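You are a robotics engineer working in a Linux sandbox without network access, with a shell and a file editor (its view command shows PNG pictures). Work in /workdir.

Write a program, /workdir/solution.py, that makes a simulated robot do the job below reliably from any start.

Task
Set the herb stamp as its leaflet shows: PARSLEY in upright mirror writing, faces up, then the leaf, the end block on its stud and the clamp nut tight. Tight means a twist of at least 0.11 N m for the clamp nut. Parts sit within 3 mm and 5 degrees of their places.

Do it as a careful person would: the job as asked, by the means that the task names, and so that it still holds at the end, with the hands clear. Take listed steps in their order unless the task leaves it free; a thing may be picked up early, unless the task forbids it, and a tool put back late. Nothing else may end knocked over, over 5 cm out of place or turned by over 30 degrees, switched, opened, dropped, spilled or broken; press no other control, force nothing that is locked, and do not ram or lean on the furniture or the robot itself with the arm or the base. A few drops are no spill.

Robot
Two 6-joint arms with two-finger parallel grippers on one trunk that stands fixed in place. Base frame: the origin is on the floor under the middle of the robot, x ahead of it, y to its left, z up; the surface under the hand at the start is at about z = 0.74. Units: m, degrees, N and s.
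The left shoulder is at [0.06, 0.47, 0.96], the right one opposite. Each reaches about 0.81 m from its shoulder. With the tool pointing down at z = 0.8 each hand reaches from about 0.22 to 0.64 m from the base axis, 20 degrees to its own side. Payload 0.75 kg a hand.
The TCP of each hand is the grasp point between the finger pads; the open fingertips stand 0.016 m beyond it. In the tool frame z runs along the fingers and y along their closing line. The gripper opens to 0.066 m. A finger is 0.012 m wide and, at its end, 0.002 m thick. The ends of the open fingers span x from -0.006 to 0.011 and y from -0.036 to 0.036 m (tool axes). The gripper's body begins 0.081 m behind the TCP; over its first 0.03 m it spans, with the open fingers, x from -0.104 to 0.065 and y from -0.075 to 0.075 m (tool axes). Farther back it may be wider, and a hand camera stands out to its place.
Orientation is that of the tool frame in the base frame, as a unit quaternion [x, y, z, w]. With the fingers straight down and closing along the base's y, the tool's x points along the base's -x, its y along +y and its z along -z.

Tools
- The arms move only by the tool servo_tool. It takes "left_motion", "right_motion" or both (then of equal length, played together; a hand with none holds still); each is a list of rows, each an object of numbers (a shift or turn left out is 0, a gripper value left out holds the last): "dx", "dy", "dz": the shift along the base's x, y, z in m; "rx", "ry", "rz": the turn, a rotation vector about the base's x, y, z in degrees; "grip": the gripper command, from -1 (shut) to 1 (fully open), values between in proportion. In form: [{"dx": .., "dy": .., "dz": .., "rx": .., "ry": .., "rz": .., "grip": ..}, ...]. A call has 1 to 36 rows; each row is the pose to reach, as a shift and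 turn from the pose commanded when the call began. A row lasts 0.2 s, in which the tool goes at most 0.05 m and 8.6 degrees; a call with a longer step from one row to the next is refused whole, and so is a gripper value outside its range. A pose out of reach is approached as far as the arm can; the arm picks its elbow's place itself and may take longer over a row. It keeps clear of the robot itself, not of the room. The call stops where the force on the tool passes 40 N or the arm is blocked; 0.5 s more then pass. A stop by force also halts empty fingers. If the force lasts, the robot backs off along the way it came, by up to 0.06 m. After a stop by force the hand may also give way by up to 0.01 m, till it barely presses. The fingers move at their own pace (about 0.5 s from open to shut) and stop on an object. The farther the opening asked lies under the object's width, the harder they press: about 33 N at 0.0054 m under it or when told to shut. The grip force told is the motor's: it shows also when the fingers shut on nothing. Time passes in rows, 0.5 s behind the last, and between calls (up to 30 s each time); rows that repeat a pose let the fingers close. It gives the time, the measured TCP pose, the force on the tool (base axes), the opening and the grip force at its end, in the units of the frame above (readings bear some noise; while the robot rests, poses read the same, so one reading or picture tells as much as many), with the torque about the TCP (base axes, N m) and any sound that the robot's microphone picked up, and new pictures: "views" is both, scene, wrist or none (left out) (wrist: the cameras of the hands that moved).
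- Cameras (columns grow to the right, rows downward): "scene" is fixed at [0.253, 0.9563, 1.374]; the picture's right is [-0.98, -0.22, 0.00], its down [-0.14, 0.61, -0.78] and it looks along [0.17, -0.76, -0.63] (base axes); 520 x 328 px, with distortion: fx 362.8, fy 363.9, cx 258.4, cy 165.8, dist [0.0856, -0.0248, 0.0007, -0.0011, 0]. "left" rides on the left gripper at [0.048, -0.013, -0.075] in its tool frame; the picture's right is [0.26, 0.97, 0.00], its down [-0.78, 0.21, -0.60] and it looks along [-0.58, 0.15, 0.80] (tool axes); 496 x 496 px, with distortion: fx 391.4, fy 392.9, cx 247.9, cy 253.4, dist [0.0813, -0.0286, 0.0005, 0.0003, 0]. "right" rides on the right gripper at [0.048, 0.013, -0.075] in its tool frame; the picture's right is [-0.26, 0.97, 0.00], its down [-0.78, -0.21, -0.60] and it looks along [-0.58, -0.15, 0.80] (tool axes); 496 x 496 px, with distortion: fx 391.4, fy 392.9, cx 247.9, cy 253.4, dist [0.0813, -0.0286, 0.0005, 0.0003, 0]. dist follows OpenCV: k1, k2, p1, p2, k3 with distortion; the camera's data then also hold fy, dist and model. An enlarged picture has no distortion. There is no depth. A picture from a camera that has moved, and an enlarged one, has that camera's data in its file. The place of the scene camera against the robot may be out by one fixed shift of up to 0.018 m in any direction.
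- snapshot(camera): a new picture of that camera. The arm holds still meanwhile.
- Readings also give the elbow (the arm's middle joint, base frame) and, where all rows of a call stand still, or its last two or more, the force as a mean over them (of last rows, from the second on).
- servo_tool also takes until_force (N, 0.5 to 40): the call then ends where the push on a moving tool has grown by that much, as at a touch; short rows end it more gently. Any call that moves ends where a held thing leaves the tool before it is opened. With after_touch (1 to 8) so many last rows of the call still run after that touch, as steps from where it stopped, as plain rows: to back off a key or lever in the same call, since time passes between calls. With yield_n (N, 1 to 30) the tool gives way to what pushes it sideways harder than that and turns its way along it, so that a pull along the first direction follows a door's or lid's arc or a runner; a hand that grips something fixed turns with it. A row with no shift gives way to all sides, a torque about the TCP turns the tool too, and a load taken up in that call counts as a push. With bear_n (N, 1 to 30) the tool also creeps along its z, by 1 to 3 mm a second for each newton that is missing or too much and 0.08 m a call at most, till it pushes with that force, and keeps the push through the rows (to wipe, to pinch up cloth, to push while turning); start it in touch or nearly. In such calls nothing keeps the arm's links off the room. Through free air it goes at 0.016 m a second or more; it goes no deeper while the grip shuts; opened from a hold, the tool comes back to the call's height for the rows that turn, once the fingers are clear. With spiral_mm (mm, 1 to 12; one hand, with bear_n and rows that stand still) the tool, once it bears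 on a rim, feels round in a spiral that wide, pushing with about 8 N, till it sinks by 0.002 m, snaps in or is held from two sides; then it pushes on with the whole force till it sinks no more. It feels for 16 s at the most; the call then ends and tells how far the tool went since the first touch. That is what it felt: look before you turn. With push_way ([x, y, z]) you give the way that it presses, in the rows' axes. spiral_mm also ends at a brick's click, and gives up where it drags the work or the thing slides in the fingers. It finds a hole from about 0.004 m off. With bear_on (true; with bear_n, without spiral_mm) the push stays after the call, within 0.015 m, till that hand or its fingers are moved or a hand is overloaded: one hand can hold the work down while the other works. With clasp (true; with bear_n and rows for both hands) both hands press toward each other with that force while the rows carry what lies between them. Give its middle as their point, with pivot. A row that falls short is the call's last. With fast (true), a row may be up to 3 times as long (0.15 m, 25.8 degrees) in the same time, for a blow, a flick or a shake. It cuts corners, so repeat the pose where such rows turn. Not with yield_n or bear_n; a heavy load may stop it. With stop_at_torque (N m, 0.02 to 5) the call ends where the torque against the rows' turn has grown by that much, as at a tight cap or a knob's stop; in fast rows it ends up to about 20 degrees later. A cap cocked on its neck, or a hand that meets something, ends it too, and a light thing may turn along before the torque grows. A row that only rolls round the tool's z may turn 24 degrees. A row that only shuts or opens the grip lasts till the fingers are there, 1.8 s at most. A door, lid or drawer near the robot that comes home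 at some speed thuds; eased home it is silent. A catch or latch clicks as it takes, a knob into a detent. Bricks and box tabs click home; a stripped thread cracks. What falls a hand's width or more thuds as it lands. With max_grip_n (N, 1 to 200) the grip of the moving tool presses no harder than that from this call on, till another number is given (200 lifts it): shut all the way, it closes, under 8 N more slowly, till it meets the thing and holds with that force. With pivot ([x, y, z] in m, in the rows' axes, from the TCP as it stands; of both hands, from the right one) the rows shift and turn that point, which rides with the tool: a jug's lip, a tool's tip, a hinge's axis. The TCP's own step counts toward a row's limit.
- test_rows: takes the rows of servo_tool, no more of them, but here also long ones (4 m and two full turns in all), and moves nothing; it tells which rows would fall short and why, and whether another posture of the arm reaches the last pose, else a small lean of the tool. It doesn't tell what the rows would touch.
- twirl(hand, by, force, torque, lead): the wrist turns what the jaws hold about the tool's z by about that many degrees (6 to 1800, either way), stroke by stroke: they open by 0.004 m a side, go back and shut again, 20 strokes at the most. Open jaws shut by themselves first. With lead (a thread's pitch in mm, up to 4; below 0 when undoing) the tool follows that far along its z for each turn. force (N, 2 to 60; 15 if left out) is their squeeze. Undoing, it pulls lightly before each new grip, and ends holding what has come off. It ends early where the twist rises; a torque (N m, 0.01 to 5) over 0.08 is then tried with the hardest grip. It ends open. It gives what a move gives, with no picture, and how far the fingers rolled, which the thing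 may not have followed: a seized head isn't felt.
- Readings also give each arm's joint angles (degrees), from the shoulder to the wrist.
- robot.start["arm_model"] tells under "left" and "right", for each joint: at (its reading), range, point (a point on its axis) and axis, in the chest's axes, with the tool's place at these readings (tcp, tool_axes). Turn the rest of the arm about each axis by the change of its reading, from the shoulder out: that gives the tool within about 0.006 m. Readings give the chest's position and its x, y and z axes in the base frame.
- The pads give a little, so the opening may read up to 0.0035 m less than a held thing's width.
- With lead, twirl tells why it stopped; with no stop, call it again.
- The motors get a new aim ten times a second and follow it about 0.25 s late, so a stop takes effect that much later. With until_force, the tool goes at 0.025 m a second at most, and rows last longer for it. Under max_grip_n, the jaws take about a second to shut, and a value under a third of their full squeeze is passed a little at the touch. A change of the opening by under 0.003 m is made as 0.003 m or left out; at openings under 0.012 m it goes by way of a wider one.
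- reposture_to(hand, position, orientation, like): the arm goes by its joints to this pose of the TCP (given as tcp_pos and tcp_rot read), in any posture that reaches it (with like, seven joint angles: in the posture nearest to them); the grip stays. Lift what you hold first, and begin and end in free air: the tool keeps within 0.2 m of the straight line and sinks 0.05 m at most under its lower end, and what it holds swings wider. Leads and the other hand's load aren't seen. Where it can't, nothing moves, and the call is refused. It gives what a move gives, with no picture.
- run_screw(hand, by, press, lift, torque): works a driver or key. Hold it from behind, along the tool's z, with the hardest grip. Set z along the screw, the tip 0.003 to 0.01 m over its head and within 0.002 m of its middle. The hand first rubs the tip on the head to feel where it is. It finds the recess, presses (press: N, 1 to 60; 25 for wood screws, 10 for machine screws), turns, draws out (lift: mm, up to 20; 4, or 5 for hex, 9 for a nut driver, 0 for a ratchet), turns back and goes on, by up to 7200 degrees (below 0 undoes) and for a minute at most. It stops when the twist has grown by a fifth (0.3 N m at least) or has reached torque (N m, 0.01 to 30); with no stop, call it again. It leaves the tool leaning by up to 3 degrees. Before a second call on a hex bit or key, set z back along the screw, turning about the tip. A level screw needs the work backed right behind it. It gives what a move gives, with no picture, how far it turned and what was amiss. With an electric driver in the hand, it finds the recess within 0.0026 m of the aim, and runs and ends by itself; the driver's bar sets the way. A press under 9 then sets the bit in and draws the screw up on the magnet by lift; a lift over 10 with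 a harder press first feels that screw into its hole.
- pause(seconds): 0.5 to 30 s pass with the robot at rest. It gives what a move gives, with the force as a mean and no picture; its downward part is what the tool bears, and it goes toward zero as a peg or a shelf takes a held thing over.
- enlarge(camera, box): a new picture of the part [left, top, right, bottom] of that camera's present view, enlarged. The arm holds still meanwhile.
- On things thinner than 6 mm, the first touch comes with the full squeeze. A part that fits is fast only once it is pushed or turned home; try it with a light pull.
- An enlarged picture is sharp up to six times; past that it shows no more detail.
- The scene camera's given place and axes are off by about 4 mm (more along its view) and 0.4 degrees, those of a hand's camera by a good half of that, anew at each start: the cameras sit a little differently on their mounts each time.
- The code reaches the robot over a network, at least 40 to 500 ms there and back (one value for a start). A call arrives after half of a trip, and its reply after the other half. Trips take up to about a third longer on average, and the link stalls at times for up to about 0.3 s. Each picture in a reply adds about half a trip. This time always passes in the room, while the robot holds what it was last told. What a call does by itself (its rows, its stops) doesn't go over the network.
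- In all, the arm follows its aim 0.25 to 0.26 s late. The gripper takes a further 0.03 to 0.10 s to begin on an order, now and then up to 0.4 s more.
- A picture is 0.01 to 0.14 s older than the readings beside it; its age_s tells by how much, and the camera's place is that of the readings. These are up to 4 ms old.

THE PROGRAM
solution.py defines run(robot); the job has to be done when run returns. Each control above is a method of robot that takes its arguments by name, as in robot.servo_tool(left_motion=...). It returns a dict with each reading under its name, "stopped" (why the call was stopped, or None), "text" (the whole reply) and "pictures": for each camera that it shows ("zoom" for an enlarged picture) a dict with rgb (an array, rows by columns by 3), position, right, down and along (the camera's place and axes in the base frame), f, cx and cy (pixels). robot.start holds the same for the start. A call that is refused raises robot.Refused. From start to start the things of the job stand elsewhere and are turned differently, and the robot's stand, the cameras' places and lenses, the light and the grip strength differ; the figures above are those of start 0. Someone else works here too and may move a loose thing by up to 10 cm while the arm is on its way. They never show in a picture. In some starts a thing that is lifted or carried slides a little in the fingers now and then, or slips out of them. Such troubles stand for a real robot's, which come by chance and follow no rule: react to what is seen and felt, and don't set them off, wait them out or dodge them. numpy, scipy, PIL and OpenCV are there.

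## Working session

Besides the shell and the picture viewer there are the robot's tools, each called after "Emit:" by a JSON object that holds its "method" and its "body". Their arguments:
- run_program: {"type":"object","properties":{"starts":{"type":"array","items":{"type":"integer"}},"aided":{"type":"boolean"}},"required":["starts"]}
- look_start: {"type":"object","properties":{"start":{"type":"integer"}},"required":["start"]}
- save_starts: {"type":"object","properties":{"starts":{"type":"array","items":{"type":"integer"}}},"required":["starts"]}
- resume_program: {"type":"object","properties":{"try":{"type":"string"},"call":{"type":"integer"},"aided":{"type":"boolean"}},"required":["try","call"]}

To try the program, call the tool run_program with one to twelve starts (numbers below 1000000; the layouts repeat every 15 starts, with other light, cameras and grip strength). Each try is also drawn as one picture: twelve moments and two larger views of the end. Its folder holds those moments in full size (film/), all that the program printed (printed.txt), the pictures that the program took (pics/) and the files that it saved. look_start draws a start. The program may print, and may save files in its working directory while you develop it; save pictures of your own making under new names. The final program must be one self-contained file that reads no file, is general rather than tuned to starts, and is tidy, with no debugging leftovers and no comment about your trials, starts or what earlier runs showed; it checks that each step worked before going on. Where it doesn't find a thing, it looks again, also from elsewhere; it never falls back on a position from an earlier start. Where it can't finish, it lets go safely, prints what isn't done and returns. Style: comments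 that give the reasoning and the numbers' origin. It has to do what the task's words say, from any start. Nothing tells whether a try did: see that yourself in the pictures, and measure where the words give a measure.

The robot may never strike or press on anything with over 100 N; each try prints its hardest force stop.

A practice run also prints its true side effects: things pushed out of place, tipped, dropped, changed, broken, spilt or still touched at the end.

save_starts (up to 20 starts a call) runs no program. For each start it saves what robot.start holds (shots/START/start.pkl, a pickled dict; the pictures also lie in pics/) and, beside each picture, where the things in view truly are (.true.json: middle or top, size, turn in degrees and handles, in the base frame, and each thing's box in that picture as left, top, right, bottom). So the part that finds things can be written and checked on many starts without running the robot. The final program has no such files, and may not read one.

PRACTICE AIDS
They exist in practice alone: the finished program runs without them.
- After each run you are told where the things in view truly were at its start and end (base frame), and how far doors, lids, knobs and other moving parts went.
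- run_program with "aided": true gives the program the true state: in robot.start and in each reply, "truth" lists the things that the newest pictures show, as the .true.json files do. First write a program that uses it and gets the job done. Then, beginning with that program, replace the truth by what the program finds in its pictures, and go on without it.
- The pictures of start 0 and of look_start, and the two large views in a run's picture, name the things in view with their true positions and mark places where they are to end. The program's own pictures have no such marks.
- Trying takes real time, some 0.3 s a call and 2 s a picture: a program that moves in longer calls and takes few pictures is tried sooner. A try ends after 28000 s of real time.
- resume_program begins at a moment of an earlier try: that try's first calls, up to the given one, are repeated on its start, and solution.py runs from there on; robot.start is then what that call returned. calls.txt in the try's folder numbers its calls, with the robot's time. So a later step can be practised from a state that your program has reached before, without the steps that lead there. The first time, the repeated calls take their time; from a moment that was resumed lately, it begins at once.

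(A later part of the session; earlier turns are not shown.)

```bash
cd /workdir; diff -ru snap/src_056 src | head -200
```

```text
diff -ru snap/src_056/80_plan.py src/80_plan.py
--- snap/src_056/80_plan.py	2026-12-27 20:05:17.016078671 +0000
+++ src/80_plan.py	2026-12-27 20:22:31.965703855 +0000
@@ -247,6 +247,22 @@
                 best = (cost, grasp, T)
         return best
 
+    def drawing(self, thing, hand):
+        """The tool's poses in which the shut fingertips come down on a thing that is too far off
+        to be grasped, and draw it closer. They touch its top as far out as the arm reaches."""
+        bearing, box, heights = hand.bearing(thing.middle), thing.box(), self.obstacles(thing)
+        inward, ways = -turn(EZ * bearing)[:, 0], []
+        for short, lean in itertools.product(np.arange(((box - thing.middle) @ inward).max() - 2), range(50, 67, 2)):
+            T = leaning((0, 0, 0), bearing, lean)
+            T[:3, 3] = (*thing.middle[:2], box[:, 2].max()) + short * inward - apply(T, TIP_NEAR)
+            # Aimed 5 mm too low, the soft arm presses with some 4 N.
+            way = [T, shift(*6 * inward - 5 * EZ) @ T, shift(*40 * inward - 5 * EZ) @ T]
+            ways.append((self.strain(hand, way + [backed(T, HOVER)], 0, heights) + 60 * short, way))
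+        cost, way = min(ways, key=lambda pair: pair[0])
+        if cost == np.inf:
+            raise Defeat(f"the {thing.name} is out of reach")
+        return way
+
     def dragging(self, setter):
         """The best grasp and path to bring the holder toward where the setter can fill it, and
         the parts that lie in the way."""
diff -ru snap/src_056/90_job.py src/90_job.py
--- snap/src_056/90_job.py	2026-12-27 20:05:17.016166474 +0000
+++ src/90_job.py	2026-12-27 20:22:31.966890968 +0000
@@ -200,6 +200,8 @@
         self.setter, self.checked = None, False
         # The twist that the nut took in each grip since it met its seat, and the yaw for the next grip.
         self.twists, self.next_yaw = [], 0.0
+        # How often a part has had to be drawn closer.
+        self.draws = 0
 
     def awkward(self, hand):
         return awkwardness(hand, self.bench.holder.pose[:2, 3], heading(self.bench.holder.pose[:3, 0]))
@@ -214,12 +216,28 @@
     def ferry(self, thing, keep_off=()):
         """Brings a part to a free spot, upright and turned so that the setter can take it."""
         grasp, end = self.planner.ferrying(thing, self.setter, keep_off)
-        if grasp is None:
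-            raise Defeat(f"the {thing.name} is out of reach")
         self.checked &= not self.bench.at_holder(thing, 8)
+        if grasp is None:
+            self.draw_closer(thing)
+            raise Trouble(f"the {thing.name} could not be grasped where it was")
         self.take(thing, grasp)
         self.put_down(grasp.hand, end @ grasp.hold)
 
+    def draw_closer(self, thing):
+        """A block topples as it is drawn, which brings its middle 23 mm nearer."""
+        hand = min(self.hands, key=lambda hand: flat_distance(hand.shoulder, thing.middle))
+        self.draws += 1
+        if self.draws > 4:
+            raise Defeat(f"the {thing.name} can't be got at")
+        self.travel(hand, backed(self.planner.drawing(thing, hand)[0], HOVER), FULL_OPENING)
+        self.watch(hand, thing, 12)
+        hand.go(shift(z=10) @ self.planner.drawing(thing, hand)[0], pace=12)
+        self.watch(hand, thing, 5)
+        hand.shut()
+        thing.lost = True
+        hand.go(*self.planner.drawing(thing, hand), pace=3)
+        hand.go(shift(z=30) @ hand.pose, pace=10)
+
     def bring_holder(self):
         """The holder is too heavy to lift at arm's length, so it is drawn over the table."""
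         holder, (_, grasp, path, in_the_way) = self.bench.holder, self.planner.dragging(self.setter)
```

```bash
cd /workdir; cat src/80_plan*
```

```text
# ---------------------------------------------------------------------------------------------
# Planning: how to take a thing, and where to bring it. Costs are rough, in millimetres of way.
# ---------------------------------------------------------------------------------------------

# With the fingers straight down, an arm works well between these distances from its shoulder.
NEAR, FAR = 280.0, 560.0
# By test_rows, the robot keeps the gripper out of its stand, a beam that reaches to this x and z.
# The hand is free to turn any way from FRONT on.
STAND, FRONT = np.array([176.0, 845.0]), 265.0
# Leant farther than this, the gripper's body meets the table before the fingers do.
LEANS = (-46, 58)
# The middle of the table in front of the robot, a radius that takes in what the arms reach well,
# and one that takes in all that they can reach.
MIDDLE, MOST, WHOLE = np.array([520.0, 90.0, TABLE]), 610.0, 820.0
# The point between the pads that goes over a thing's middle. It lies toward the pads' far edge,
# so that they don't stand out beyond a block, on the side where its neighbour will be.
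PAD = np.array([0.5, 0.0, 10.0])
# The gripper's underside, from the task and the scene camera: its rail and its motor housing,
# and the camera, whose middle is 13 mm to one side.
BODY = np.array([*itertools.product((-30, 30), range(-75, 76, 15), (-81,)),
                 *itertools.product(range(-112, -59, 13), (-25, -12, 0, 12, 25), (-88,))], float)
CAMERA = np.array([*itertools.product((32, 48, 65), (-13, 0, 13), (-76, -90))], float)
FINGER = np.array([tip + length * back for length in (0, 8, 16, 28, 45, 70)
                   for tip, back in ((TIP_FAR, BACK_FAR * (1, 4, 1)), (TIP_OUTER, BACK_NEAR))])


def leaning(position, yaw, lean):
    """The tool leant about its closing line; above 0 the fingers point where the camera looks."""
    return tool(position, yaw, turn(EZ * yaw) @ (0, -lean, 0))


def beyond_reach(hand, xy, margin=0.0):
    """How far the points lie outside the ring in which the hand works well."""
    out = np.linalg.norm(xy - hand.shoulder[:2], axis=-1)
    return (np.maximum(out - FAR + margin, 0) + np.maximum(NEAR + margin - out, 0)
            + np.maximum(FRONT + margin - xy[..., 0], 0))


def awkwardness(hand, xy, yaw, margin=0.0):
    """How far a holder that lies so is from where the hand can fill it."""
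    along = np.stack([np.cos(np.radians(yaw)), np.sin(np.radians(yaw))], -1)
    total = 0
    for x in (HOLDER.stud_x, 0, HOLDER.channel_x1):
        out = xy + x * along - hand.shoulder[:2]
        roll = np.abs(wrap(yaw - np.degrees(np.arctan2(out[..., 1], out[..., 0]))))
        total = np.maximum(total, beyond_reach(hand, xy + x * along, margin)
                           + 3 * np.maximum(roll - JOINT_HIGH[5] + 12 + margin / 2, 0))
    return total


class Grasp:
    """A way to take a thing. The closing line is level, and skew to the faces by some degrees,
    by which the thing turns as the fingers shut. It may be shifted along the thing, or fall
    short of its middle. The fingertips stay above the ground."""

    def __init__(self, thing, ground, hand, face, skew, lean, along, short):
        yaw, self.width = face
        self.hand, self.skew, self.lean, self.along = hand, skew, lean, along
        self.opening = min(self.width + 18 + 0.3 * abs(skew), FULL_OPENING)
        heights = thing.box()[:, 2]
        # A tall thing is taken by its upper 18 mm, one that leans from below its widest part, and a
        # low one as deep as the table allows.
        depth = max(heights.max() - (26 if thing.askew else 18),
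                    heights.min() + (5.0 if thing.shape is END_BLOCK else 2.5), ground + 3)
        poses = []
        for T in (leaning((0, 0, 0), yaw + skew, lean), leaning((0, 0, 0), yaw, lean)):
            T[:2, 3] = (thing.middle + along * thing.pose[:3, 0] - apply(T, PAD + short * EZ))[:2]
            T[2, 3] = depth - apply(T, [TIP_FAR, TIP_NEAR])[:, 2].min()
            poses.append(T)
        self.approach, self.hold = inverse(thing.pose) @ poses[0], inverse(poses[1]) @ thing.pose
        self.cost = 1.5 * abs(lean) + 3.0 * abs(skew) + 15 * short + 10 * max(self.width + 18 - FULL_OPENING, 0)

    def pose(self, thing):
        return thing.pose @ self.approach


class Planner:
    def __init__(self, bench, hands):
        self.bench, self.hands = bench, hands
        # Spots that seemed free and were not, and the tool's poses in grasps that failed.
        self.taken, self.failed = [], []

    @staticmethod
    def lookouts(near, radius, height, hands):
        """A few hands and poses at that height, whose views cover the table round a point."""
        cells = Grid((220, -740), (800, 900), 0.05).points(TABLE + 15).reshape(-1, 3)
        cells = cells[np.linalg.norm((cells - near)[:, :2], axis=1) < radius]
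        cells = cells[np.min([np.linalg.norm((cells - hand.shoulder)[:, :2], axis=1) for hand in hands], 0) < 745]
        choices, covers = [], []
        for hand in hands:
            clear = cv2.erode(hand.clear_of_fingers(FULL_OPENING), disc(25), borderValue=0)
            for bearing, out, roll, lean in itertools.product(range(-90, 91, 10), range(240, 600, 50),
                                                              range(-50, 51, 25), (-20, -5, 10)):
                T = leaning(hand.shoulder * (1, 1, 0) + turn(EZ * bearing) @ (out, 0, height), bearing + roll, lean)
                if 240 < T[0, 3] < 600 and flat_distance(T[:3, 3], near) < radius + 250 and hand.spare(T) > 3:
                    view = View(None, hand.f, hand.centre, T @ hand.mount, clear)
                    far = np.linalg.norm(cells - view.eye, axis=1)
                    choices.append((hand, T))
                    covers.append(view.shows(cells) & (far < 430) & (view.eye[2] - cells[:, 2] > 0.7 * far))
        covers, chosen = np.array(covers), []
        while choices and covers.sum(1).max() >= 8:
            best = covers.sum(1).argmax()
            chosen.append(choices[best])
            covers = covers & ~covers[best]
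        # The right hand goes first, and each works from the middle toward its own side.
        return sorted(chosen, key=lambda pair: (pair[0].shoulder[1], pair[1][1, 3] * pair[0].shoulder[1]))

    def obstacles(self, *but):
        """How high the table is built over: with a margin of 2 mm, and with one of 12 mm."""
        heights = self.bench.floor.heights(self.bench.known(*but))
        return [cv2.dilate((heights > 0) * (TABLE + heights + above), disc(cells))
                for cells, above in ((1, 3), (6, 9))]

    def strain(self, hand, poses, opening, heights):
        """The cost of tight joints and of a gripper close to things; infinite if impossible."""
        spare = hand.spare(poses[0])
        if spare < 1.5 or (spare := min(hand.spare(T) for T in poses)) < 1.5:
            return np.inf
        body, fingers = (np.vstack([apply(T, part) for T in poses]) for part in (
            np.vstack([BODY, CAMERA + hand.mount[1, 3] * EY]), np.vstack(on_both_fingers(FINGER, opening))))
        as_read = hand.forward(hand.backward(poses[0]) - hand.offsets) @ inverse(poses[0])
        whole = apply(as_read, np.vstack([body, body - 50 * poses[0][:3, 2], fingers]))
        if body[:, 2].min() < TABLE + 8 or (whole[:, ::2] < STAND + 5).all(1).any():
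            return np.inf
        # The camera guides the fingers, but the body goes blind, so it needs the wider margin.
        grazed, hit, near = (np.maximum(sample(built, Floor.grid.cells(points)) - points[:, 2], 0) for points, built in
                             ((fingers, heights[0]), (body, heights[0]), (body, heights[1])))
        failures = sum(np.linalg.norm(T[:3, 3] - poses[0][:3, 3]) < 15 and
                       angle_between(T[:3, :3] @ (1, 0, 1), poses[0][:3, :3] @ (1, 0, 1)) < 12 for T in self.failed)
        return (8 * max(12 - spare, 0) + 40 * max(6 - spare, 0) + 15 * grazed.max() + 0.3 * grazed.sum()
                + 100 * hit.max() + 15 * near.max() + 100 * failures ** 3)

    def grasps(self, thing, hands, faces, skews=(0,), leans=(0,), alongs=(0,), shorts=(0,), heights=None):
        """The possible grasps, cheapest first. faces are pairs of the camera's yaw and the width."""
        heights, found = heights or self.obstacles(thing), []
        hands = [hand for hand in hands if flat_distance(hand.shoulder, thing.middle) < 770 + max(alongs)]
        ground = self.bench.holder.box()[:, 2].max() if self.bench.at_holder(thing, -6) else -np.inf
        for choices in itertools.product(hands, faces, skews, leans, alongs, shorts):
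            grasp = Grasp(thing, ground, *choices)
            T = grasp.pose(thing)
            grasp.cost += self.strain(grasp.hand, [T, backed(T, 20), backed(T, 50), shift(z=LIFT) @ T],
                                      grasp.opening, heights)
            found.append(grasp)
        return sorted((grasp for grasp in found if grasp.cost < np.inf), key=lambda grasp: grasp.cost)

    @staticmethod
    def faces(thing, axes):
        """The yaws at which the fingers close along one of these axes of the thing, and its widths
        there. Where the axis slopes, they meet two edges."""
        if thing.shape is NUT:
            return [(yaw, 2 * NUT.radius) for yaw in range(0, 360, 15)]
        lines = [unit(thing.pose[:2, k]) for k in axes if abs(thing.pose[2, k]) < 0.87]
        return [(heading(line) + side, np.ptp(thing.box()[:, :2] @ line)) for line in lines for side in (-90, 90)]

    def setting_grasp(self, thing, hand, heights=None):
        """The grasp in which a part can be set: straight down, the camera toward the P's end.
        None if it is better to shift the part first."""
        if not thing.plumb or thing.model is BARE_BLOCK:
            return None
        faces = self.faces(thing, [1])[:None if thing.shape is NUT else 1]
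        return next((grasp for grasp in self.grasps(thing, [hand], faces, heights=heights) if grasp.cost < 150), None)

    def spots(self, thing, setter, keep_off):
        """Places on the table where the thing may be put down for the setter, and their costs."""
        cells = Floor.grid.xy[::8, ::8].reshape(-1, 2)
        room = self.bench.floor.room(self.bench.known(thing))[::8, ::8].ravel()
        for point in (*keep_off, *self.taken, *(T[:2, 3] for T in self.failed)):
            room = np.minimum(room, np.linalg.norm(cells - point, axis=1) - HOLDER.half_width)
        room = room - np.linalg.norm((thing.shape.high - thing.shape.low)[:2]) / 2
        # The table is known to be there only between the things that lie on it.
        span = [other.middle[1] for other in self.bench.known(*self.bench.thumb_nuts)]
        good = (room > 10) & (cells[:, 0] > FRONT) & (cells[:, 1] > min(span) - 60) & (cells[:, 1] < max(span) - 20)
        cost = (6 * beyond_reach(setter, cells, 15) + 4 * np.maximum(35 - room, 0)
                + 0.3 * np.linalg.norm(cells - thing.middle[:2], axis=1))
        return cells[good], cost[good]

    @staticmethod
    def rightings(thing, grasp):
        """Turns about the closing line that stand the thing up, and their costs. The last few
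        degrees can be left out: a block tips over only from 31 degrees on."""
        if thing.upright:
            return [(0, 0)]
        # A thing on its face takes two quarter turns; one that is held by its ends can't be turned up.
        up = turn(EY * -grasp.lean) @ grasp.hold[:3, 2]
        needed = () if abs(up[1]) > 0.7 else (-90, 90) if abs(up[2]) > 0.7 else (heading((-up[2], -up[0])),)
        return [(angle - np.sign(angle) * short, 4 * short) for angle in needed for short in (0, 6, 12)]

    def can_stand_up(self, thing, heights):
        """Whether there is room round a lying thing for the steep lean that this takes."""
        grasps = self.grasps(thing, self.hands, self.faces(thing, (0, 1)), leans=(-35, 45), heights=heights)
        return any(LEANS[0] < grasp.lean + angle < LEANS[1] and grasp.cost < 250
                   for grasp in grasps for angle, _ in self.rightings(thing, grasp))

    def ferrying(self, thing, setter, keep_off=(), held=None):
        """The grasp and the tool's last pose that best bring a thing upright to the setter, or
        else lay it so that it can be stood up next. held is a grasp that it is in already."""
        skews = (0,) if thing.shape is NUT else (0, -9, 9, -18, 18)
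        # A thing is taken by its sides, or else by its ends. At the very end of the arm's reach,
        # it is taken with the fingertips. At the holder room is short, so there it is taken in
        # whichever way is easiest, and stood up only later.
        cramped = self.bench.at_holder(thing, 20)
        grasps = [held] if held else (
            self.grasps(thing, self.hands, self.faces(thing, range(2 + cramped)), skews, range(-45, 56, 5))
            or self.grasps(thing, self.hands, self.faces(thing, (2,)), skews, range(-45, 56, 5))
            or self.grasps(thing, self.hands, self.faces(thing, (0, 1, 2)), range(-30, 31, 5), range(42, 58, 3),
                           shorts=(0, 3, 6)))
        spots = self.spots(thing, setter, keep_off)
        for turns in [self.rightings] * (not cramped) + [lambda *_: [(0, 0)]]:
            ways = [(grasp.cost + extra + 30 * (grasp.hand is not setter), grasp, grasp.lean + angle)
                    for grasp in grasps for angle, extra in turns(thing, grasp)
                    if LEANS[0] < grasp.lean + angle < LEANS[1]]
            best = (np.inf, None, None)
            for way in sorted(ways, key=lambda way: way[0])[:24]:
                best = self.placing(thing, setter, *way, *spots, best)
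            if best[1]:
                break
        return best[1:]

    def placing(self, thing, setter, base, grasp, lean, cells, costs, best):
        """Improves on the best (cost, grasp, last pose) by putting the thing down at that lean."""
        hand, heights, moved = grasp.hand, self.obstacles(thing), Thing(thing.shape)
        start = shift(z=LIFT) @ grasp.pose(thing)
        within = np.linalg.norm(cells - hand.shoulder[:2], axis=1) < 590 + HAND * np.sin(np.radians(abs(lean)))
        # All of the best spots are tried, and ever fewer of the worse ones.
        order = np.flatnonzero(within)[np.argsort(costs[within])]
        ranks = np.unique(np.geomspace(1, len(order) + 1, 90, endpoint=False).astype(int))[:len(order)]
        for k, yaw in itertools.product(order[ranks - 1], range(0, 360, 20)):
            cost = base + costs[k] + 0.1 * abs(wrap(yaw - yaw_of(start)))
            if cost >= best[0]:
                continue
            end = standing_at(thing.shape, leaning((0, 0, 0), yaw, lean) @ grasp.hold, cells[k])
            T, bearing = end @ inverse(grasp.hold), setter.bearing(cells[k])
            if end[2, 2] < 0.7:
                # A lying block is easiest to stand up when its face is toward the shoulder.
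                cost += abs(wrap(heading(-end[:3, 2]) - bearing))
            cost += self.strain(hand, [T, backed(T, 25), backed(T, HOVER), shift(z=LIFT) @ T], grasp.opening, heights)
            if cost < best[0] and end[2, 2] > 0.7 and thing.shape is not NUT:
                moved.pose = frame(turn(EZ * heading(end[:3, 0])), (*cells[k], TABLE))
                setting = self.setting_grasp(moved, setter, heights)
                cost += 2 * setting.cost if setting else 400
            elif cost < best[0] and end[2, 2] < 0.7:
                moved.pose = end
                cost += 0 if self.can_stand_up(moved, heights) else 400
            if cost < best[0] and hand.passable(start, shift(z=LIFT) @ T):
                best = (cost, grasp, T)
        return best

    def drawing(self, thing, hand):
        """The tool's poses in which the shut fingertips come down on a thing that is too far off
        to be grasped, and draw it closer. They touch its top as far out as the arm reaches."""
        bearing, box, heights = hand.bearing(thing.middle), thing.box(), self.obstacles(thing)
        inward, ways = -turn(EZ * bearing)[:, 0], []
        for short, lean in itertools.product(np.arange(((box - thing.middle) @ inward).max() - 2), range(50, 67, 2)):
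            T = leaning((0, 0, 0), bearing, lean)
            T[:3, 3] = (*thing.middle[:2], box[:, 2].max()) + short * inward - apply(T, TIP_NEAR)
            # Aimed 5 mm too low, the soft arm presses with some 4 N.
            way = [T, shift(*6 * inward - 5 * EZ) @ T, shift(*40 * inward - 5 * EZ) @ T]
            ways.append((self.strain(hand, way + [backed(T, HOVER)], 0, heights) + 60 * short, way))
        cost, way = min(ways, key=lambda pair: pair[0])
        if cost == np.inf:
            raise Defeat(f"the {thing.name} is out of reach")
        return way

    def dragging(self, setter):
        """The best grasp and path to bring the holder toward where the setter can fill it, and
        the parts that lie in the way."""
        holder = self.bench.holder
        xy, yaw = holder.pose[:2, 3], heading(holder.pose[:3, 0])
        steps = np.arange(-320, 321, 16.0)
        moves = np.array(list(itertools.product(steps, steps, range(-60, 61, 12))))
        # A move has to bring the holder all the way, or else a good deal closer.
        left = awkwardness(setter, xy + moves[:, :2], yaw + moves[:, 2], 15)
        cost = np.linalg.norm(moves * (1, 1, 1.5), axis=1) + 10 * left + 200 * (left > 10)
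        cost[left > max(awkwardness(setter, xy, yaw) - 30, 10)] = np.inf
        moves, cost = moves[np.argsort(cost)[:4000]], np.sort(cost)[:4000]
        # Points along the holder's middle line, for each move and each stage of it.
        stages = np.r_[xy, yaw] + moves[:, None] * np.linspace(0, 1, 13)[:, None]
        along = np.stack([np.cos(np.radians(stages[..., 2])), np.sin(np.radians(stages[..., 2]))], -1)
        swept = stages[:, :, None, :2] + np.linspace(-90, 90, 10)[:, None] * along[:, :, None]
        loose = [part for part in self.bench.parts if part.pose is not None and not part.in_place]
        room = self.bench.floor.room(self.bench.known(holder, *self.bench.parts))
        lack = np.maximum(HOLDER.half_width + 8 - sample(room, Floor.grid.cells(swept)), 0)
        cost = cost + 60 * (lack.max((1, 2)) - lack[0, 0].max()) + 10 * lack[:, -1].max(1)
        blocking = []
        for part in loose:
            outline = np.vstack([part.box()[::2, :2], part.middle[:2]])
            gaps = np.linalg.norm(swept[..., None, :] - outline, axis=-1).min((2, 3))
            blocking.append(gaps.min(1) < np.minimum(HOLDER.half_width + 10, gaps[:, 0] - 1))
            cost = cost + 160 * blocking[-1]
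        grasps = self.grasps(holder, self.hands, self.faces(holder, [1]), (0,), range(-20, 51, 10),
                             (-55, -25, 0, 30, 60, 88))
        heights, best = self.obstacles(holder, *self.bench.parts), (np.inf, None, None, None)
        for k in np.argsort(cost)[:1500]:
            path = [frame(turn(EZ * stage[2]), (*stage[:2], holder.pose[2, 3])) for stage in stages[k]]
            sideways = abs(unit(moves[k, :2]) @ holder.pose[:2, 1]) + abs(moves[k, 2]) / 60
            for grasp in grasps[:40]:
                # Taken far from its middle and pulled sideways, the holder prises the fingers open.
                total = cost[k] + grasp.cost + (0.2 + 1.5 * sideways) * abs(grasp.along)
                if total < best[0] and grasp.hand.spare(path[-1] @ inverse(grasp.hold)) > 1.5:
                    tools = [pose @ inverse(grasp.hold) for pose in path[::3]]
                    total += self.strain(grasp.hand, tools + [backed(tools[-1], 55)], grasp.width, heights)
                    if total < best[0] and grasp.hand.passable(*tools):
                        best = (total, grasp, path, [part for part, blocks in zip(loose, blocking) if blocks[k]])
        return best


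def standing_at(shape, pose, xy):
    """The pose, shifted so that the shape's middle is over xy and its lowest corner on the table."""
    low = apply(pose, corners(shape.low, shape.high))[:, 2].min()
    return shift(*(xy - middle_of(shape, pose)[:2]), TABLE - low) @ pose
```

```bash
cd /workdir; cat src/90_job*
```

```text
# ---------------------------------------------------------------------------------------------
# Looking about, and handling things
# ---------------------------------------------------------------------------------------------

class Worker:
    def __init__(self, robot):
        self.hands = [Hand(robot, side) for side in ("left", "right")]
        self.bench, self.calibration = Bench(), Calibration(self.hands)
        self.planner = Planner(self.bench, self.hands)
        # By how much the pads give, as read on the last block.
        self.give = 1.0

    def park(self, hand):
        """Takes the hand out of the other's way and out of its sight."""
        place = tool((260, np.sign(hand.shoulder[1]) * 600, HIGH), 0)
        if np.linalg.norm(hand.pose[:3, 3] - place[:3, 3]) > 40:
            hand.travel(place)

    def travel(self, hand, target, opening=None):
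        for other in self.hands:
            if other is not hand:
                self.park(other)
        hand.travel(target, opening)

    def look_over(self, near, radius, height, hands=None):
        """Pictures that together show the table within radius of that point."""
        shots = []
        for hand, pose in self.planner.lookouts(near, radius, height, hands or self.hands):
            self.travel(hand, pose, FULL_OPENING)
            shots.append((hand, hand.shoot()))
        return shots

    def calibrate(self, shots):
        for hand, shot in shots:
            view = hand.develop(shot)
            for fit in self.bench.standing(view):
                self.calibration.add(view, fit, self.bench.blocks[fit.shape.name])
        if shots and self.calibration.sightings:
            self.calibration.solve()

    def more_landmarks(self, hand):
        """A hand that has seen too few blocks to know its tilt also looks at the nearest ones."""
        places = sorted(self.calibration.places.values(), key=lambda place: flat_distance(place, hand.shoulder))
        if not places or np.diag(hand.offset_doubt)[3:5].max() < 0.9 ** 2:
            return []
        return self.look_over(np.mean(places[:4], axis=0), 190, HIGH, [hand])

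    def survey(self, height, radius, bar=GOOD_MERIT):
        """Finds everything on the table. The first time, it also calibrates cameras and arms."""
        bench, shots = self.bench, self.look_over(MIDDLE, radius, height)
        if bench.floor is None:
            for hand in self.hands:
                hand.calibrate_camera([shot for taker, shot in shots if taker is hand])
            self.calibrate(shots)
            for hand in self.hands:
                self.calibrate(self.more_landmarks(hand))
        views = [hand.develop(shot) for hand, shot in shots]
        for name in bench.in_pockets:
            bench.find(bench.blocks[name], views, MIDDLE, radius, (STANDING,))
        loose = [thing for thing in (bench.holder, *bench.parts) if not thing.in_place]
        # All that stands is found first, so that none of it is taken for something fallen.
        loose = [thing for thing in loose if not bench.find(thing, views, MIDDLE, radius, (STANDING,))]
        # Fallen blocks look alike, so one that was seen lying keeps its name.
        loose = [thing for thing in loose if thing.lost or thing.upright]
        for thing in loose:
            thing.lost = True
        if bench.floor is None:
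            bench.find_thumb_nuts(views)
        for thing in loose:
            self.find_fallen(thing, views, radius, bar)
        bench.floor = Floor(views, bench.known())

    def find_fallen(self, thing, views, radius, bar):
        """From afar, much can pass for a fallen thing, so the likeliest places get a closer look.
        Tools can pass for the end block even then, so it is believed only as far as it can tumble."""
        anywhere = thing.pose is None or isinstance(thing.shape, Block)
        near, radius, places = (MIDDLE, radius, []) if anywhere else (thing.middle, 280, [])
        for fit in self.bench.candidates(thing, views, near, radius, FALLEN, FAIR_MERIT - 0.1):
            place = middle_of(fit.shape, fit.pose)
            if len(places) < 3 and all(flat_distance(place, other) > 40 for other in places):
                places.append(place)
                if self.look_round(thing, place, 40, bar):
                    return

    def look_round(self, thing, near, radius, bar=GOOD_MERIT):
        """Looks for a thing near a point. One that isn't face up takes more views to tell."""
        views = []
        for span, height, postures in ((130, HIGH - 25, (STANDING,)), (200, HIGH, (STANDING, FALLEN, LEANING))):
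            views += [hand.develop(shot) for hand, shot in self.look_over(near, span, height)]
            if self.bench.find(thing, views, near, min(span, radius), postures, bar):
                return True
        return False

    def seek(self, thing):
        """Looks for a thing round where it was, then all over the table, and then again with less
        demand on what is seen."""
        print("Looking for the", thing.name)
        for height, radius, bar in ((HIGH - 25, MOST, GOOD_MERIT), (HIGH + 15, WHOLE, FAIR_MERIT)):
            if thing.pose is not None and self.look_round(thing, thing.middle, 200, bar):
                return
            self.survey(height, radius, bar)
            if not thing.lost:
                return
        raise Defeat(f"the {thing.name} is nowhere to be seen")

    def watch(self, hand, thing, radius, view=None):
        """Looks at the thing from where the hand is."""
        view = view or hand.look()
        if not self.bench.follow(view, thing, radius, hand.screens):
            thing.lost = True
            raise Trouble(f"the {thing.name} is not where it was")

    def watch_again(self, hand, thing, radius, view=None):
        """The same, for a move that was planned on the thing's being within radius of its place."""
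        before = thing.pose
        self.watch(hand, thing, radius, view)
        if np.linalg.norm(apply(before, thing.corners) - thing.box(), axis=1).max() > 2 * radius:
            raise Trouble(f"the {thing.name} lies otherwise than it seemed to")

    def take(self, thing, grasp):
        hand = grasp.hand
        self.planner.failed.append(grasp.pose(thing))
        self.travel(hand, backed(grasp.pose(thing), HOVER), grasp.opening)
        self.watch_again(hand, thing, 12)
        hand.go(backed(grasp.pose(thing), 30), grasp.pose(thing), pace=12)
        self.watch_again(hand, thing, 5)
        hand.close_in(grasp.pose(thing), (6 if thing.shape is HOLDER else 1.6, 2.5, 2.0))
        hand.shut()
        give = grasp.width - hand.opening
        # A bare block's broad and narrow sides, which differ by 5 mm, may have been mistaken for
        # each other, and a thing that leans may turn flat between the fingers.
        doubt = 5 if thing.model is BARE_BLOCK else 0
        if hand.empty or not -3.0 - doubt < give < (np.inf if thing.askew else 3.8 + doubt):
            raise Trouble(f"the fingers missed the {thing.name}")
        if thing.model in BLOCKS.values() and thing.plumb:
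            self.give = give
        # Across its flutes, the clamp nut is up to 0.9 mm narrower; a thumb nut is 2 mm wider than it.
        if thing.shape is NUT and give < self.give - 0.7 and not self.bench.at_holder(thing, 8):
            self.bench.note_thumb_nut(thing.pose)
            thing.lost = True
            raise Trouble("that was a thumb nut")
        self.planner.failed.pop()
        # The fingers have turned the thing square and pushed it into the middle.
        place = apply(inverse(hand.pose), thing.pose[:3, 3]) * (1, 0, 1) + grasp.hold[:3, 3] * EY
        hand.held, hand.hold, hand.grasp = thing, frame(grasp.hold[:3, :3], place), grasp

    def look_at_held(self, hand):
        """Measures how the thing sits in the fingers, where it may have slid by some millimetres.
        If the picture doesn't tell, the last measure stands."""
        thing, view = hand.held, hand.look()
        if hand.empty:
            raise Trouble(f"the {thing.name} has slipped out")
        axes = np.kron(np.eye(2), hand.pose[:3, :3])
        slack = axes @ np.diag(np.square([4, 0.7, 4, 0.7, 5, 0.7])) @ axes.T
        fit = track(view, thing.model, hand.pose @ hand.hold, slack, 8)
        if fit.borne_out:
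            hand.hold = inverse(hand.pose) @ fit.pose
        return view

    def let_go(self, hand):
        """The arm is first aimed at where it is, so that it doesn't spring on as the fingers open."""
        hand.move(hand.pose)
        thing, hand.held = hand.held, None
        thing.pose = settled(thing.shape, hand.pose @ hand.hold)
        hand.back_off(hand.grasp.opening)

    def put_down(self, hand, place):
        thing, planned = hand.held, place @ inverse(hand.hold)
        self.travel(hand, hand.raised(planned))
        self.look_at_held(hand)
        place = standing_at(thing.shape, planned @ hand.hold, middle_of(thing.shape, place)[:2])
        # The arm's height is known to within 8 mm. The lowest thing that can be in the way is 12 mm high.
        hand.go(shift(z=-3) @ place @ inverse(hand.hold), pace=10)
        if (hand.pose @ hand.hold)[2, 3] - place[2, 3] > 10:
            self.planner.taken.append(place[:2, 3])
            raise Trouble(f"something lies where the {thing.name} was to go")
        self.let_go(hand)
        if thing.model is BARE_BLOCK:
            # Only now can its glyph be read, and that from above.
            thing.lost = True
        else:
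            self.watch(hand, thing, 8)


# ---------------------------------------------------------------------------------------------
# The job
# ---------------------------------------------------------------------------------------------

class Job(Worker):
    # The nut's strokes use the last joint's range, but for 10 degrees at each end.
    stroke_end, nut_opening = JOINT_HIGH[5] - 10, 2 * NUT.radius + 12
    # What the last joint's own friction adds to a twist's reading, as read with open fingers.
    joint_twist = 0.035

    def __init__(self, robot):
        super().__init__(robot)
        # The hand that sets, and whether the stamp has been looked over since it was last touched.
        self.setter, self.checked = None, False
        # The twist that the nut took in each grip since it met its seat, and the yaw for the next grip.
        self.twists, self.next_yaw = [], 0.0
        # How often a part has had to be drawn closer.
        self.draws = 0

    def awkward(self, hand):
        return awkwardness(hand, self.bench.holder.pose[:2, 3], heading(self.bench.holder.pose[:3, 0]))

    def choose_setter(self):
        """The hand that does the setting is the one for which the least has to be moved."""
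        def toil(hand):
            drag = self.planner.dragging(hand)[0] if self.awkward(hand) > 0 else 0
            return 0.4 * drag + 100 * sum(beyond_reach(hand, part.middle[:2]) > 25 for part in self.bench.parts)
        self.setter = min(self.hands, key=toil)

    def ferry(self, thing, keep_off=()):
        """Brings a part to a free spot, upright and turned so that the setter can take it."""
        grasp, end = self.planner.ferrying(thing, self.setter, keep_off)
        self.checked &= not self.bench.at_holder(thing, 8)
        if grasp is None:
            self.draw_closer(thing)
            raise Trouble(f"the {thing.name} could not be grasped where it was")
        self.take(thing, grasp)
        self.put_down(grasp.hand, end @ grasp.hold)

    def draw_closer(self, thing):
        """A block topples as it is drawn, which brings its middle 23 mm nearer."""
        hand = min(self.hands, key=lambda hand: flat_distance(hand.shoulder, thing.middle))
        self.draws += 1
        if self.draws > 4:
            raise Defeat(f"the {thing.name} can't be got at")
        self.travel(hand, backed(self.planner.drawing(thing, hand)[0], HOVER), FULL_OPENING)
        self.watch(hand, thing, 12)
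        hand.go(shift(z=10) @ self.planner.drawing(thing, hand)[0], pace=12)
        self.watch(hand, thing, 5)
        hand.shut()
        thing.lost = True
        hand.go(*self.planner.drawing(thing, hand), pace=3)
        hand.go(shift(z=30) @ hand.pose, pace=10)

    def bring_holder(self):
        """The holder is too heavy to lift at arm's length, so it is drawn over the table."""
        holder, (_, grasp, path, in_the_way) = self.bench.holder, self.planner.dragging(self.setter)
        if grasp is None:
            raise Defeat("the holder is out of reach")
        for part in in_the_way:
            self.ferry(part, [apply(pose, (x, 0, 0))[:2] for pose in path for x in range(-100, 101, 20)])
        self.take(holder, grasp)
        hand, rise = grasp.hand, shift(z=holder.pose[2, 3] - path[0][2, 3] + 0.5)
        self.checked = False
        hand.go(*[rise @ pose @ inverse(hand.hold) for pose in path[2::2]], pace=10)
        self.let_go(hand)
        self.watch(hand, holder, 12)

    def inspect(self):
        """Looks over the stamp. A part that isn't seen in its place is looked at from elsewhere."""
        hand, bench, views = self.setter, self.bench, []
        # A covered part can't be seen, and is kept where it was seen before.
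        doubtful = [part for part in bench.parts if part.in_place and not bench.covered(part)]
        for x, radius in ((-55, 12), (-100, 5), (20, 5)):
            lookout = bench.holder.pose @ tool((x, 0, 105), 0)
            if hand.spare(lookout) > 1.5:
                self.travel(hand, lookout, FULL_OPENING)
                views.append(hand.look())
                self.watch(hand, bench.holder, radius, views[-1])
                doubtful = [part for part in doubtful if not bench.sits(views[-1], part)]
                if not doubtful:
                    break
        self.checked = True
        if doubtful:
            # Whatever was set after it has to come out again.
            for part in bench.parts[bench.parts.index(doubtful[0]):]:
                part.in_place = False
            for part in doubtful:
                part.lost = not any(bench.follow(view, part, 8) for view in views)
            raise Trouble(f"the {doubtful[0].name} is not in its place")
        # An end block that has slipped out over its stud may have fallen right into its place.
        if bench.blocks["leaf"].in_place and not bench.end_block.in_place and bench.at_holder(bench.end_block, 0):
            bench.end_block.in_place = any(bench.sits(view, bench.end_block) for view in views)

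    # --- Putting parts in. Poses are the held part's, in the holder's axes. ---

    def hold_at(self, *places, **options):
        hand = self.setter
        hand.go(*[self.bench.holder.pose @ place @ inverse(hand.hold) for place in places], **options)
        return self.held_at()

    def held_at(self):
        return (inverse(self.bench.holder.pose) @ self.setter.pose @ self.setter.hold)[:3, 3]

    def watch_holder(self, radius):
        """Part and holder are measured in the same picture, so the arm's errors drop out."""
        hand, bench = self.setter, self.bench
        view = self.look_at_held(hand)
        self.watch_again(hand, bench.holder, radius, view)
        if isinstance(hand.held.shape, Block) and not bench.follow_row(view, radius, hand.screens):
            raise Trouble("the row is not where it was")

    def line_up(self, place, tolerance):
        """Carries the held part over the holder and lowers it to that pose."""
        hand, holder = self.setter, self.bench.holder
        self.travel(hand, hand.raised(holder.pose @ place @ inverse(hand.hold)))
        self.watch_holder(8)
        if angle_between(hand.hold[:3, 2], -EZ) > (6 if hand.held.shape is NUT else 14):
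            raise Trouble(f"the {hand.held.name} has turned in the fingers")
        self.hold_at(place, pace=12)
        self.watch_holder(3)
        hand.close_in(holder.pose @ place @ inverse(hand.hold), tolerance)

    def set_block(self, block):
        """The channel leaves 0.4 mm a side, less than the arm is sure of. So the block goes in
        aslant: its low edge first, then sideways against the wall, then upright. That is done
        7 mm short of its place; it is then slid up against the row."""
        def place(x, y, z, roll=0):
            return block.seat @ frame(turn(EX * roll), (x, y, z))

        depth = HOLDER.rim - HOLDER.floor
        self.line_up(place(-7, 1.8, depth + 4, 9), (2.5, 1.2, 2.0))
        for sweep in (2.0, 4.0):
            self.hold_at(place(-7, 1.8, depth + 2, 9), place(-7, 1.8, depth - 1.8, 9), pace=3, touching=True)
            self.hold_at(place(-7, -sweep, depth - 2.5, 9), place(-7, -sweep, 3, 4), place(-7, 0, 0.5),
                         pace=2, touching=True)
            self.look_at_held(self.setter)
            if self.held_at()[2] < HOLDER.floor + depth / 2:
                break
        else:
            raise Trouble(f"the {block.name} stays on the rim")
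        # Across its own line the arm pushes with only 0.35 N per mm, and a wall's rub holds the
        # block back. So it is wagged, and aimed ever farther till it has closed up the row.
        short = np.inf
        for beyond in (2, 4, 7, 11, 15):
            wag = [place(beyond, y, 2) for y in (1, -1, 0)]
            before, short = short, block.seat[0, 3] - self.hold_at(*wag, pace=2, touching=True)[0]
            if short < 0.2 or before - 0.3 < short < 1:
                break
        # A pressed row is a spring, which would throw the block over as the fingers open. In easing
        # off, the arm goes about 0.5 mm farther than it is told.
        self.hold_at(*[place(0.5, y, 0.5) for y in (0.7, -0.7, 0)], pace=2, touching=True)

    def set_on_stud(self, part):
        """The hole leaves under a millimetre. If the part lands on the stud's top, it is rubbed
        round on it in growing circles, pressed by the arm's springiness, till it sinks."""
        entry = shift(*part.seat[:2, 3], HOLDER.stud_top)
        self.line_up(shift(z=3) @ entry, (0.8, 0.8, 2.0))
        pressed = shift(z=-4.5) @ entry
        for radius in (0, 1.0, 1.6, 2.4, 3.2):
            circle = [shift(*turn(EZ * angle) @ (radius, 0, 0)) @ pressed for angle in range(0, 361, 45) if radius]
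            miss = self.hold_at(*circle, pressed, pace=0.9 if radius else 2, touching=True) - entry[:3, 3]
            # The nut sinks 3 mm before its thread begins.
            if miss[2] < -1.8:
                return
            pressed = shift(*np.clip(-miss[:2], -2.5, 2.5)) @ pressed
        raise Trouble(f"the {part.name} doesn't go on the stud")

    def set_end_block(self, part):
        """It is let down till the fingertips meet the rim; the stud guides it the rest of the way."""
        self.set_on_stud(part)
        for twists in ((0,), (2, -2, 0), (4, -4, 0)):
            places = [shift(z=2.5) @ part.seat @ frame(turn(EZ * twist)) for twist in twists]
            if self.hold_at(*places, pace=3, touching=True)[2] < HOLDER.rim - 1:
                return
        # The row may be too long, so its last block is set and pushed up once more.
        self.bench.blocks["leaf"].in_place = False
        raise Trouble("the end block stays on the rim")

    def set_part(self, part, grasp):
        hand = self.setter
        self.take(part, grasp)
        self.checked = False
        if part.shape is NUT:
            # It is round, so it can go on with the camera looking along the holder.
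            hand.hold[:3, :3] = DOWN
            self.set_on_stud(part)
            # The rubbing has left the joints strained, and the hand would creep up or down.
            hand.go(shift(z=-1) @ hand.pose)
            part.pose, hand.held = shift(*apply(hand.pose, hand.hold[:3, 3])), None
            self.tighten()
            return
        (self.set_end_block if part.shape is END_BLOCK else self.set_block)(part)
        self.let_go(hand)
        part.in_place = True

    # --- The nut ---

    def grip_nut(self):
        """Takes the nut on its stud in line with the last joint, the fingertips 5 mm over the end block."""
        hand, nut, holder = self.setter, self.bench.nut, self.bench.holder
        self.watch(hand, nut, 5)
        if not self.bench.on_stud(nut):
            raise Trouble("the clamp nut is off its stud")
        # Each stroke drags the holder a little, and the nut tells by how much.
        drag = (nut.pose - holder.pose @ nut.seat)[:2, 3]
        self.bench.note(holder, Fit(HOLDER, shift(*drag) @ holder.pose))
        height = (holder.pose @ nut.seat)[2, 3] + 5 + TIP_NEAR[2]
        target = tool((*nut.pose[:2, 3], height), yaw_of(hand.pose)) @ shift(x=-1)
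        hand.close_in(target, (1.3, 2.0, 1.8))
        hand.shut()
        if hand.opening < 2 * NUT.radius - 5:
            raise Trouble("the fingers missed the clamp nut")

    def run_down(self):
        """Turns the nut to its seat, which takes 6.4 turns. The fingers open only a little between
        the strokes, so that they pass the leaf."""
        hand, nut = self.setter, self.bench.nut
        for _ in range(12):
            # A stroke brings it down by 1.1 mm, and its height is seen to about 2 mm. Near its seat
            # the stop is set finer, as a weak grip slips round the flutes at 0.15 N m.
            near_seat = (inverse(self.bench.holder.pose @ nut.seat) @ nut.pose)[2, 3] < 3.5
            if hand.roll(self.stroke_end, sink=2.0, stop_at_torque=0.1 if near_seat else 0.15):
                if hand.empty:
                    raise Trouble("the fingers have lost the clamp nut")
                if near_seat:
                    return
                hand.roll(-self.stroke_end, sink=-2.0)
                raise Trouble("the clamp nut bound before it was down, and has been turned back")
            hand.grip(self.nut_opening)
            hand.roll(-self.stroke_end, sink=-2.0)
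            self.grip_nut()
        raise Trouble("the clamp nut doesn't meet its seat")

    def twist_home(self):
        """After a stop the wrist turns back a little, so the last twist is made in small steps and
        measured. It is given up at the first slip, which would work the nut out of the fingers."""
        hand, readings, width = self.setter, [], self.setter.opening
        self.twists.append(0.0)
        for _ in range(8):
            roll = hand.backward(hand.command)[5] + 1.5
            if roll > JOINT_HIGH[5] or hand.roll(roll) or hand.opening < width - 0.6:
                return
            # One reading may be off by 0.04 N m, so three are averaged.
            readings.append(hand.twist - self.joint_twist)
            twist = sum(readings[-3:]) / 3
            gain = twist - self.twists[-1]
            self.twists[-1] += max(gain, 0)
            if twist > 0.22 or gain < (0.005 if self.tight else -0.025):
                return

    @property
    def tight(self):
        """The aim is to pass the task's 0.11 N m by a good margin. If the grip is too weak for
        that in several tries, the reading's noise will do as a margin."""
        return max(self.twists, default=0) > max(0.165 - 0.01 * len(self.twists), 0.13)

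    def tighten(self):
        """Begins with the nut in the fingers, on its stud."""
        self.checked = False
        if len(self.twists) > 10:
            raise Defeat(f"the clamp nut takes only {max(self.twists):.2f} N m in this grip")
        if self.twists:
            self.twist_home()
        # A nut that turns freely takes 0.025 N m.
        if not self.twists or self.twists[-1] < 0.06 and not self.tight:
            self.run_down()
            self.twist_home()
        # The nut has twelve flutes, and the fingers hold twice as well before a ridge as behind it.
        # They have slipped by some 7 degrees, so the next grip is half a flute on from this one.
        self.next_yaw = yaw_of(self.setter.pose) - 8
        self.setter.back_off(self.nut_opening)
        self.bench.nut.in_place = self.tight

    def tighten_again(self):
        hand, nut = self.setter, self.bench.nut
        yaw = self.next_yaw + 30 * round((heading(self.bench.holder.pose[:3, 0]) - self.next_yaw) / 30)
        self.travel(hand, backed(tool(nut.middle, yaw), HOVER), self.nut_opening)
        self.watch(hand, nut, 8)
        hand.go(tool(nut.middle + 14 * EZ, yaw_of(hand.pose)), pace=12)
        self.grip_nut()
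        self.tighten()

    # --- The whole ---

    def step(self):
        """Does the next thing that is to be done, and tells whether there was any."""
        bench = self.bench
        lost = next((thing for thing in (bench.holder, *bench.parts) if thing.lost), None)
        part = next((part for part in bench.parts if not part.in_place), None)
        if lost:
            self.seek(lost)
        elif self.setter is None:
            self.choose_setter()
        elif self.awkward(self.setter) > (10 if part is bench.parts[0] else 30):
            self.bring_holder()
        elif not self.checked:
            self.inspect()
        elif part is None:
            return False
        elif bench.on_stud(bench.nut):
            if part is not bench.nut:
                raise Defeat(f"the nut is on, but the {part.name} is not in its place")
            self.tighten_again()
        elif stray := bench.stray(part):
            self.ferry(stray)
        elif grasp := self.planner.setting_grasp(part, self.setter):
            self.set_part(part, grasp)
        else:
            self.ferry(part)
        return True

    def recover(self):
        """Empties the hands and takes them up from the table."""
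        self.checked = False
        for hand in self.hands:
            thing = hand.held
            if thing and hand.empty:
                thing.pose, thing.lost, hand.held = hand.pose @ hand.hold, True, None
                # It may still hang by an edge, and would then be carried off.
                hand.grip(20)
            elif thing is self.bench.holder:
                self.let_go(hand)
                thing.lost = True
            elif thing:
                end = self.planner.ferrying(thing, self.setter, held=hand.grasp)[1]
                self.put_down(hand, thing.pose if end is None else end @ hand.grasp.hold)
            if apply(hand.pose, TIP_FAR)[2] < CARRY - 15:
                hand.back_off(min(max(hand.opening, 24) + 14, FULL_OPENING))

    def work(self):
        """Without mishaps the job takes about 35 steps."""
        troubles = 0
        for _ in range(150):
            try:
                if troubles:
                    self.recover()
                if self.bench.floor is None:
                    self.survey(HIGH, MOST)
                elif not self.step():
                    return
                troubles = 0
            except Trouble as trouble:
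                print("Trouble:", trouble)
                troubles += 1
                if troubles > 7 or sum(hand.bumps for hand in self.hands) > 4:
                    raise Defeat(str(trouble)) from trouble
        raise Defeat("too much went wrong")

    def withdraw(self):
        for _ in range(3):
            try:
                self.recover()
                for hand in self.hands:
                    self.park(hand)
                return
            except Trouble as trouble:
                print("Trouble:", trouble)


def run(robot):
    job = Job(robot)
    try:
        job.work()
        print(f"The stamp is set, and the clamp nut took a twist of {max(job.twists):.2f} N m.")
    except Defeat as defeat:
        print(f"Not done, as {defeat}. Still to be set:",
              ", ".join(part.name for part in job.bench.parts if not part.in_place))
    job.withdraw()
```

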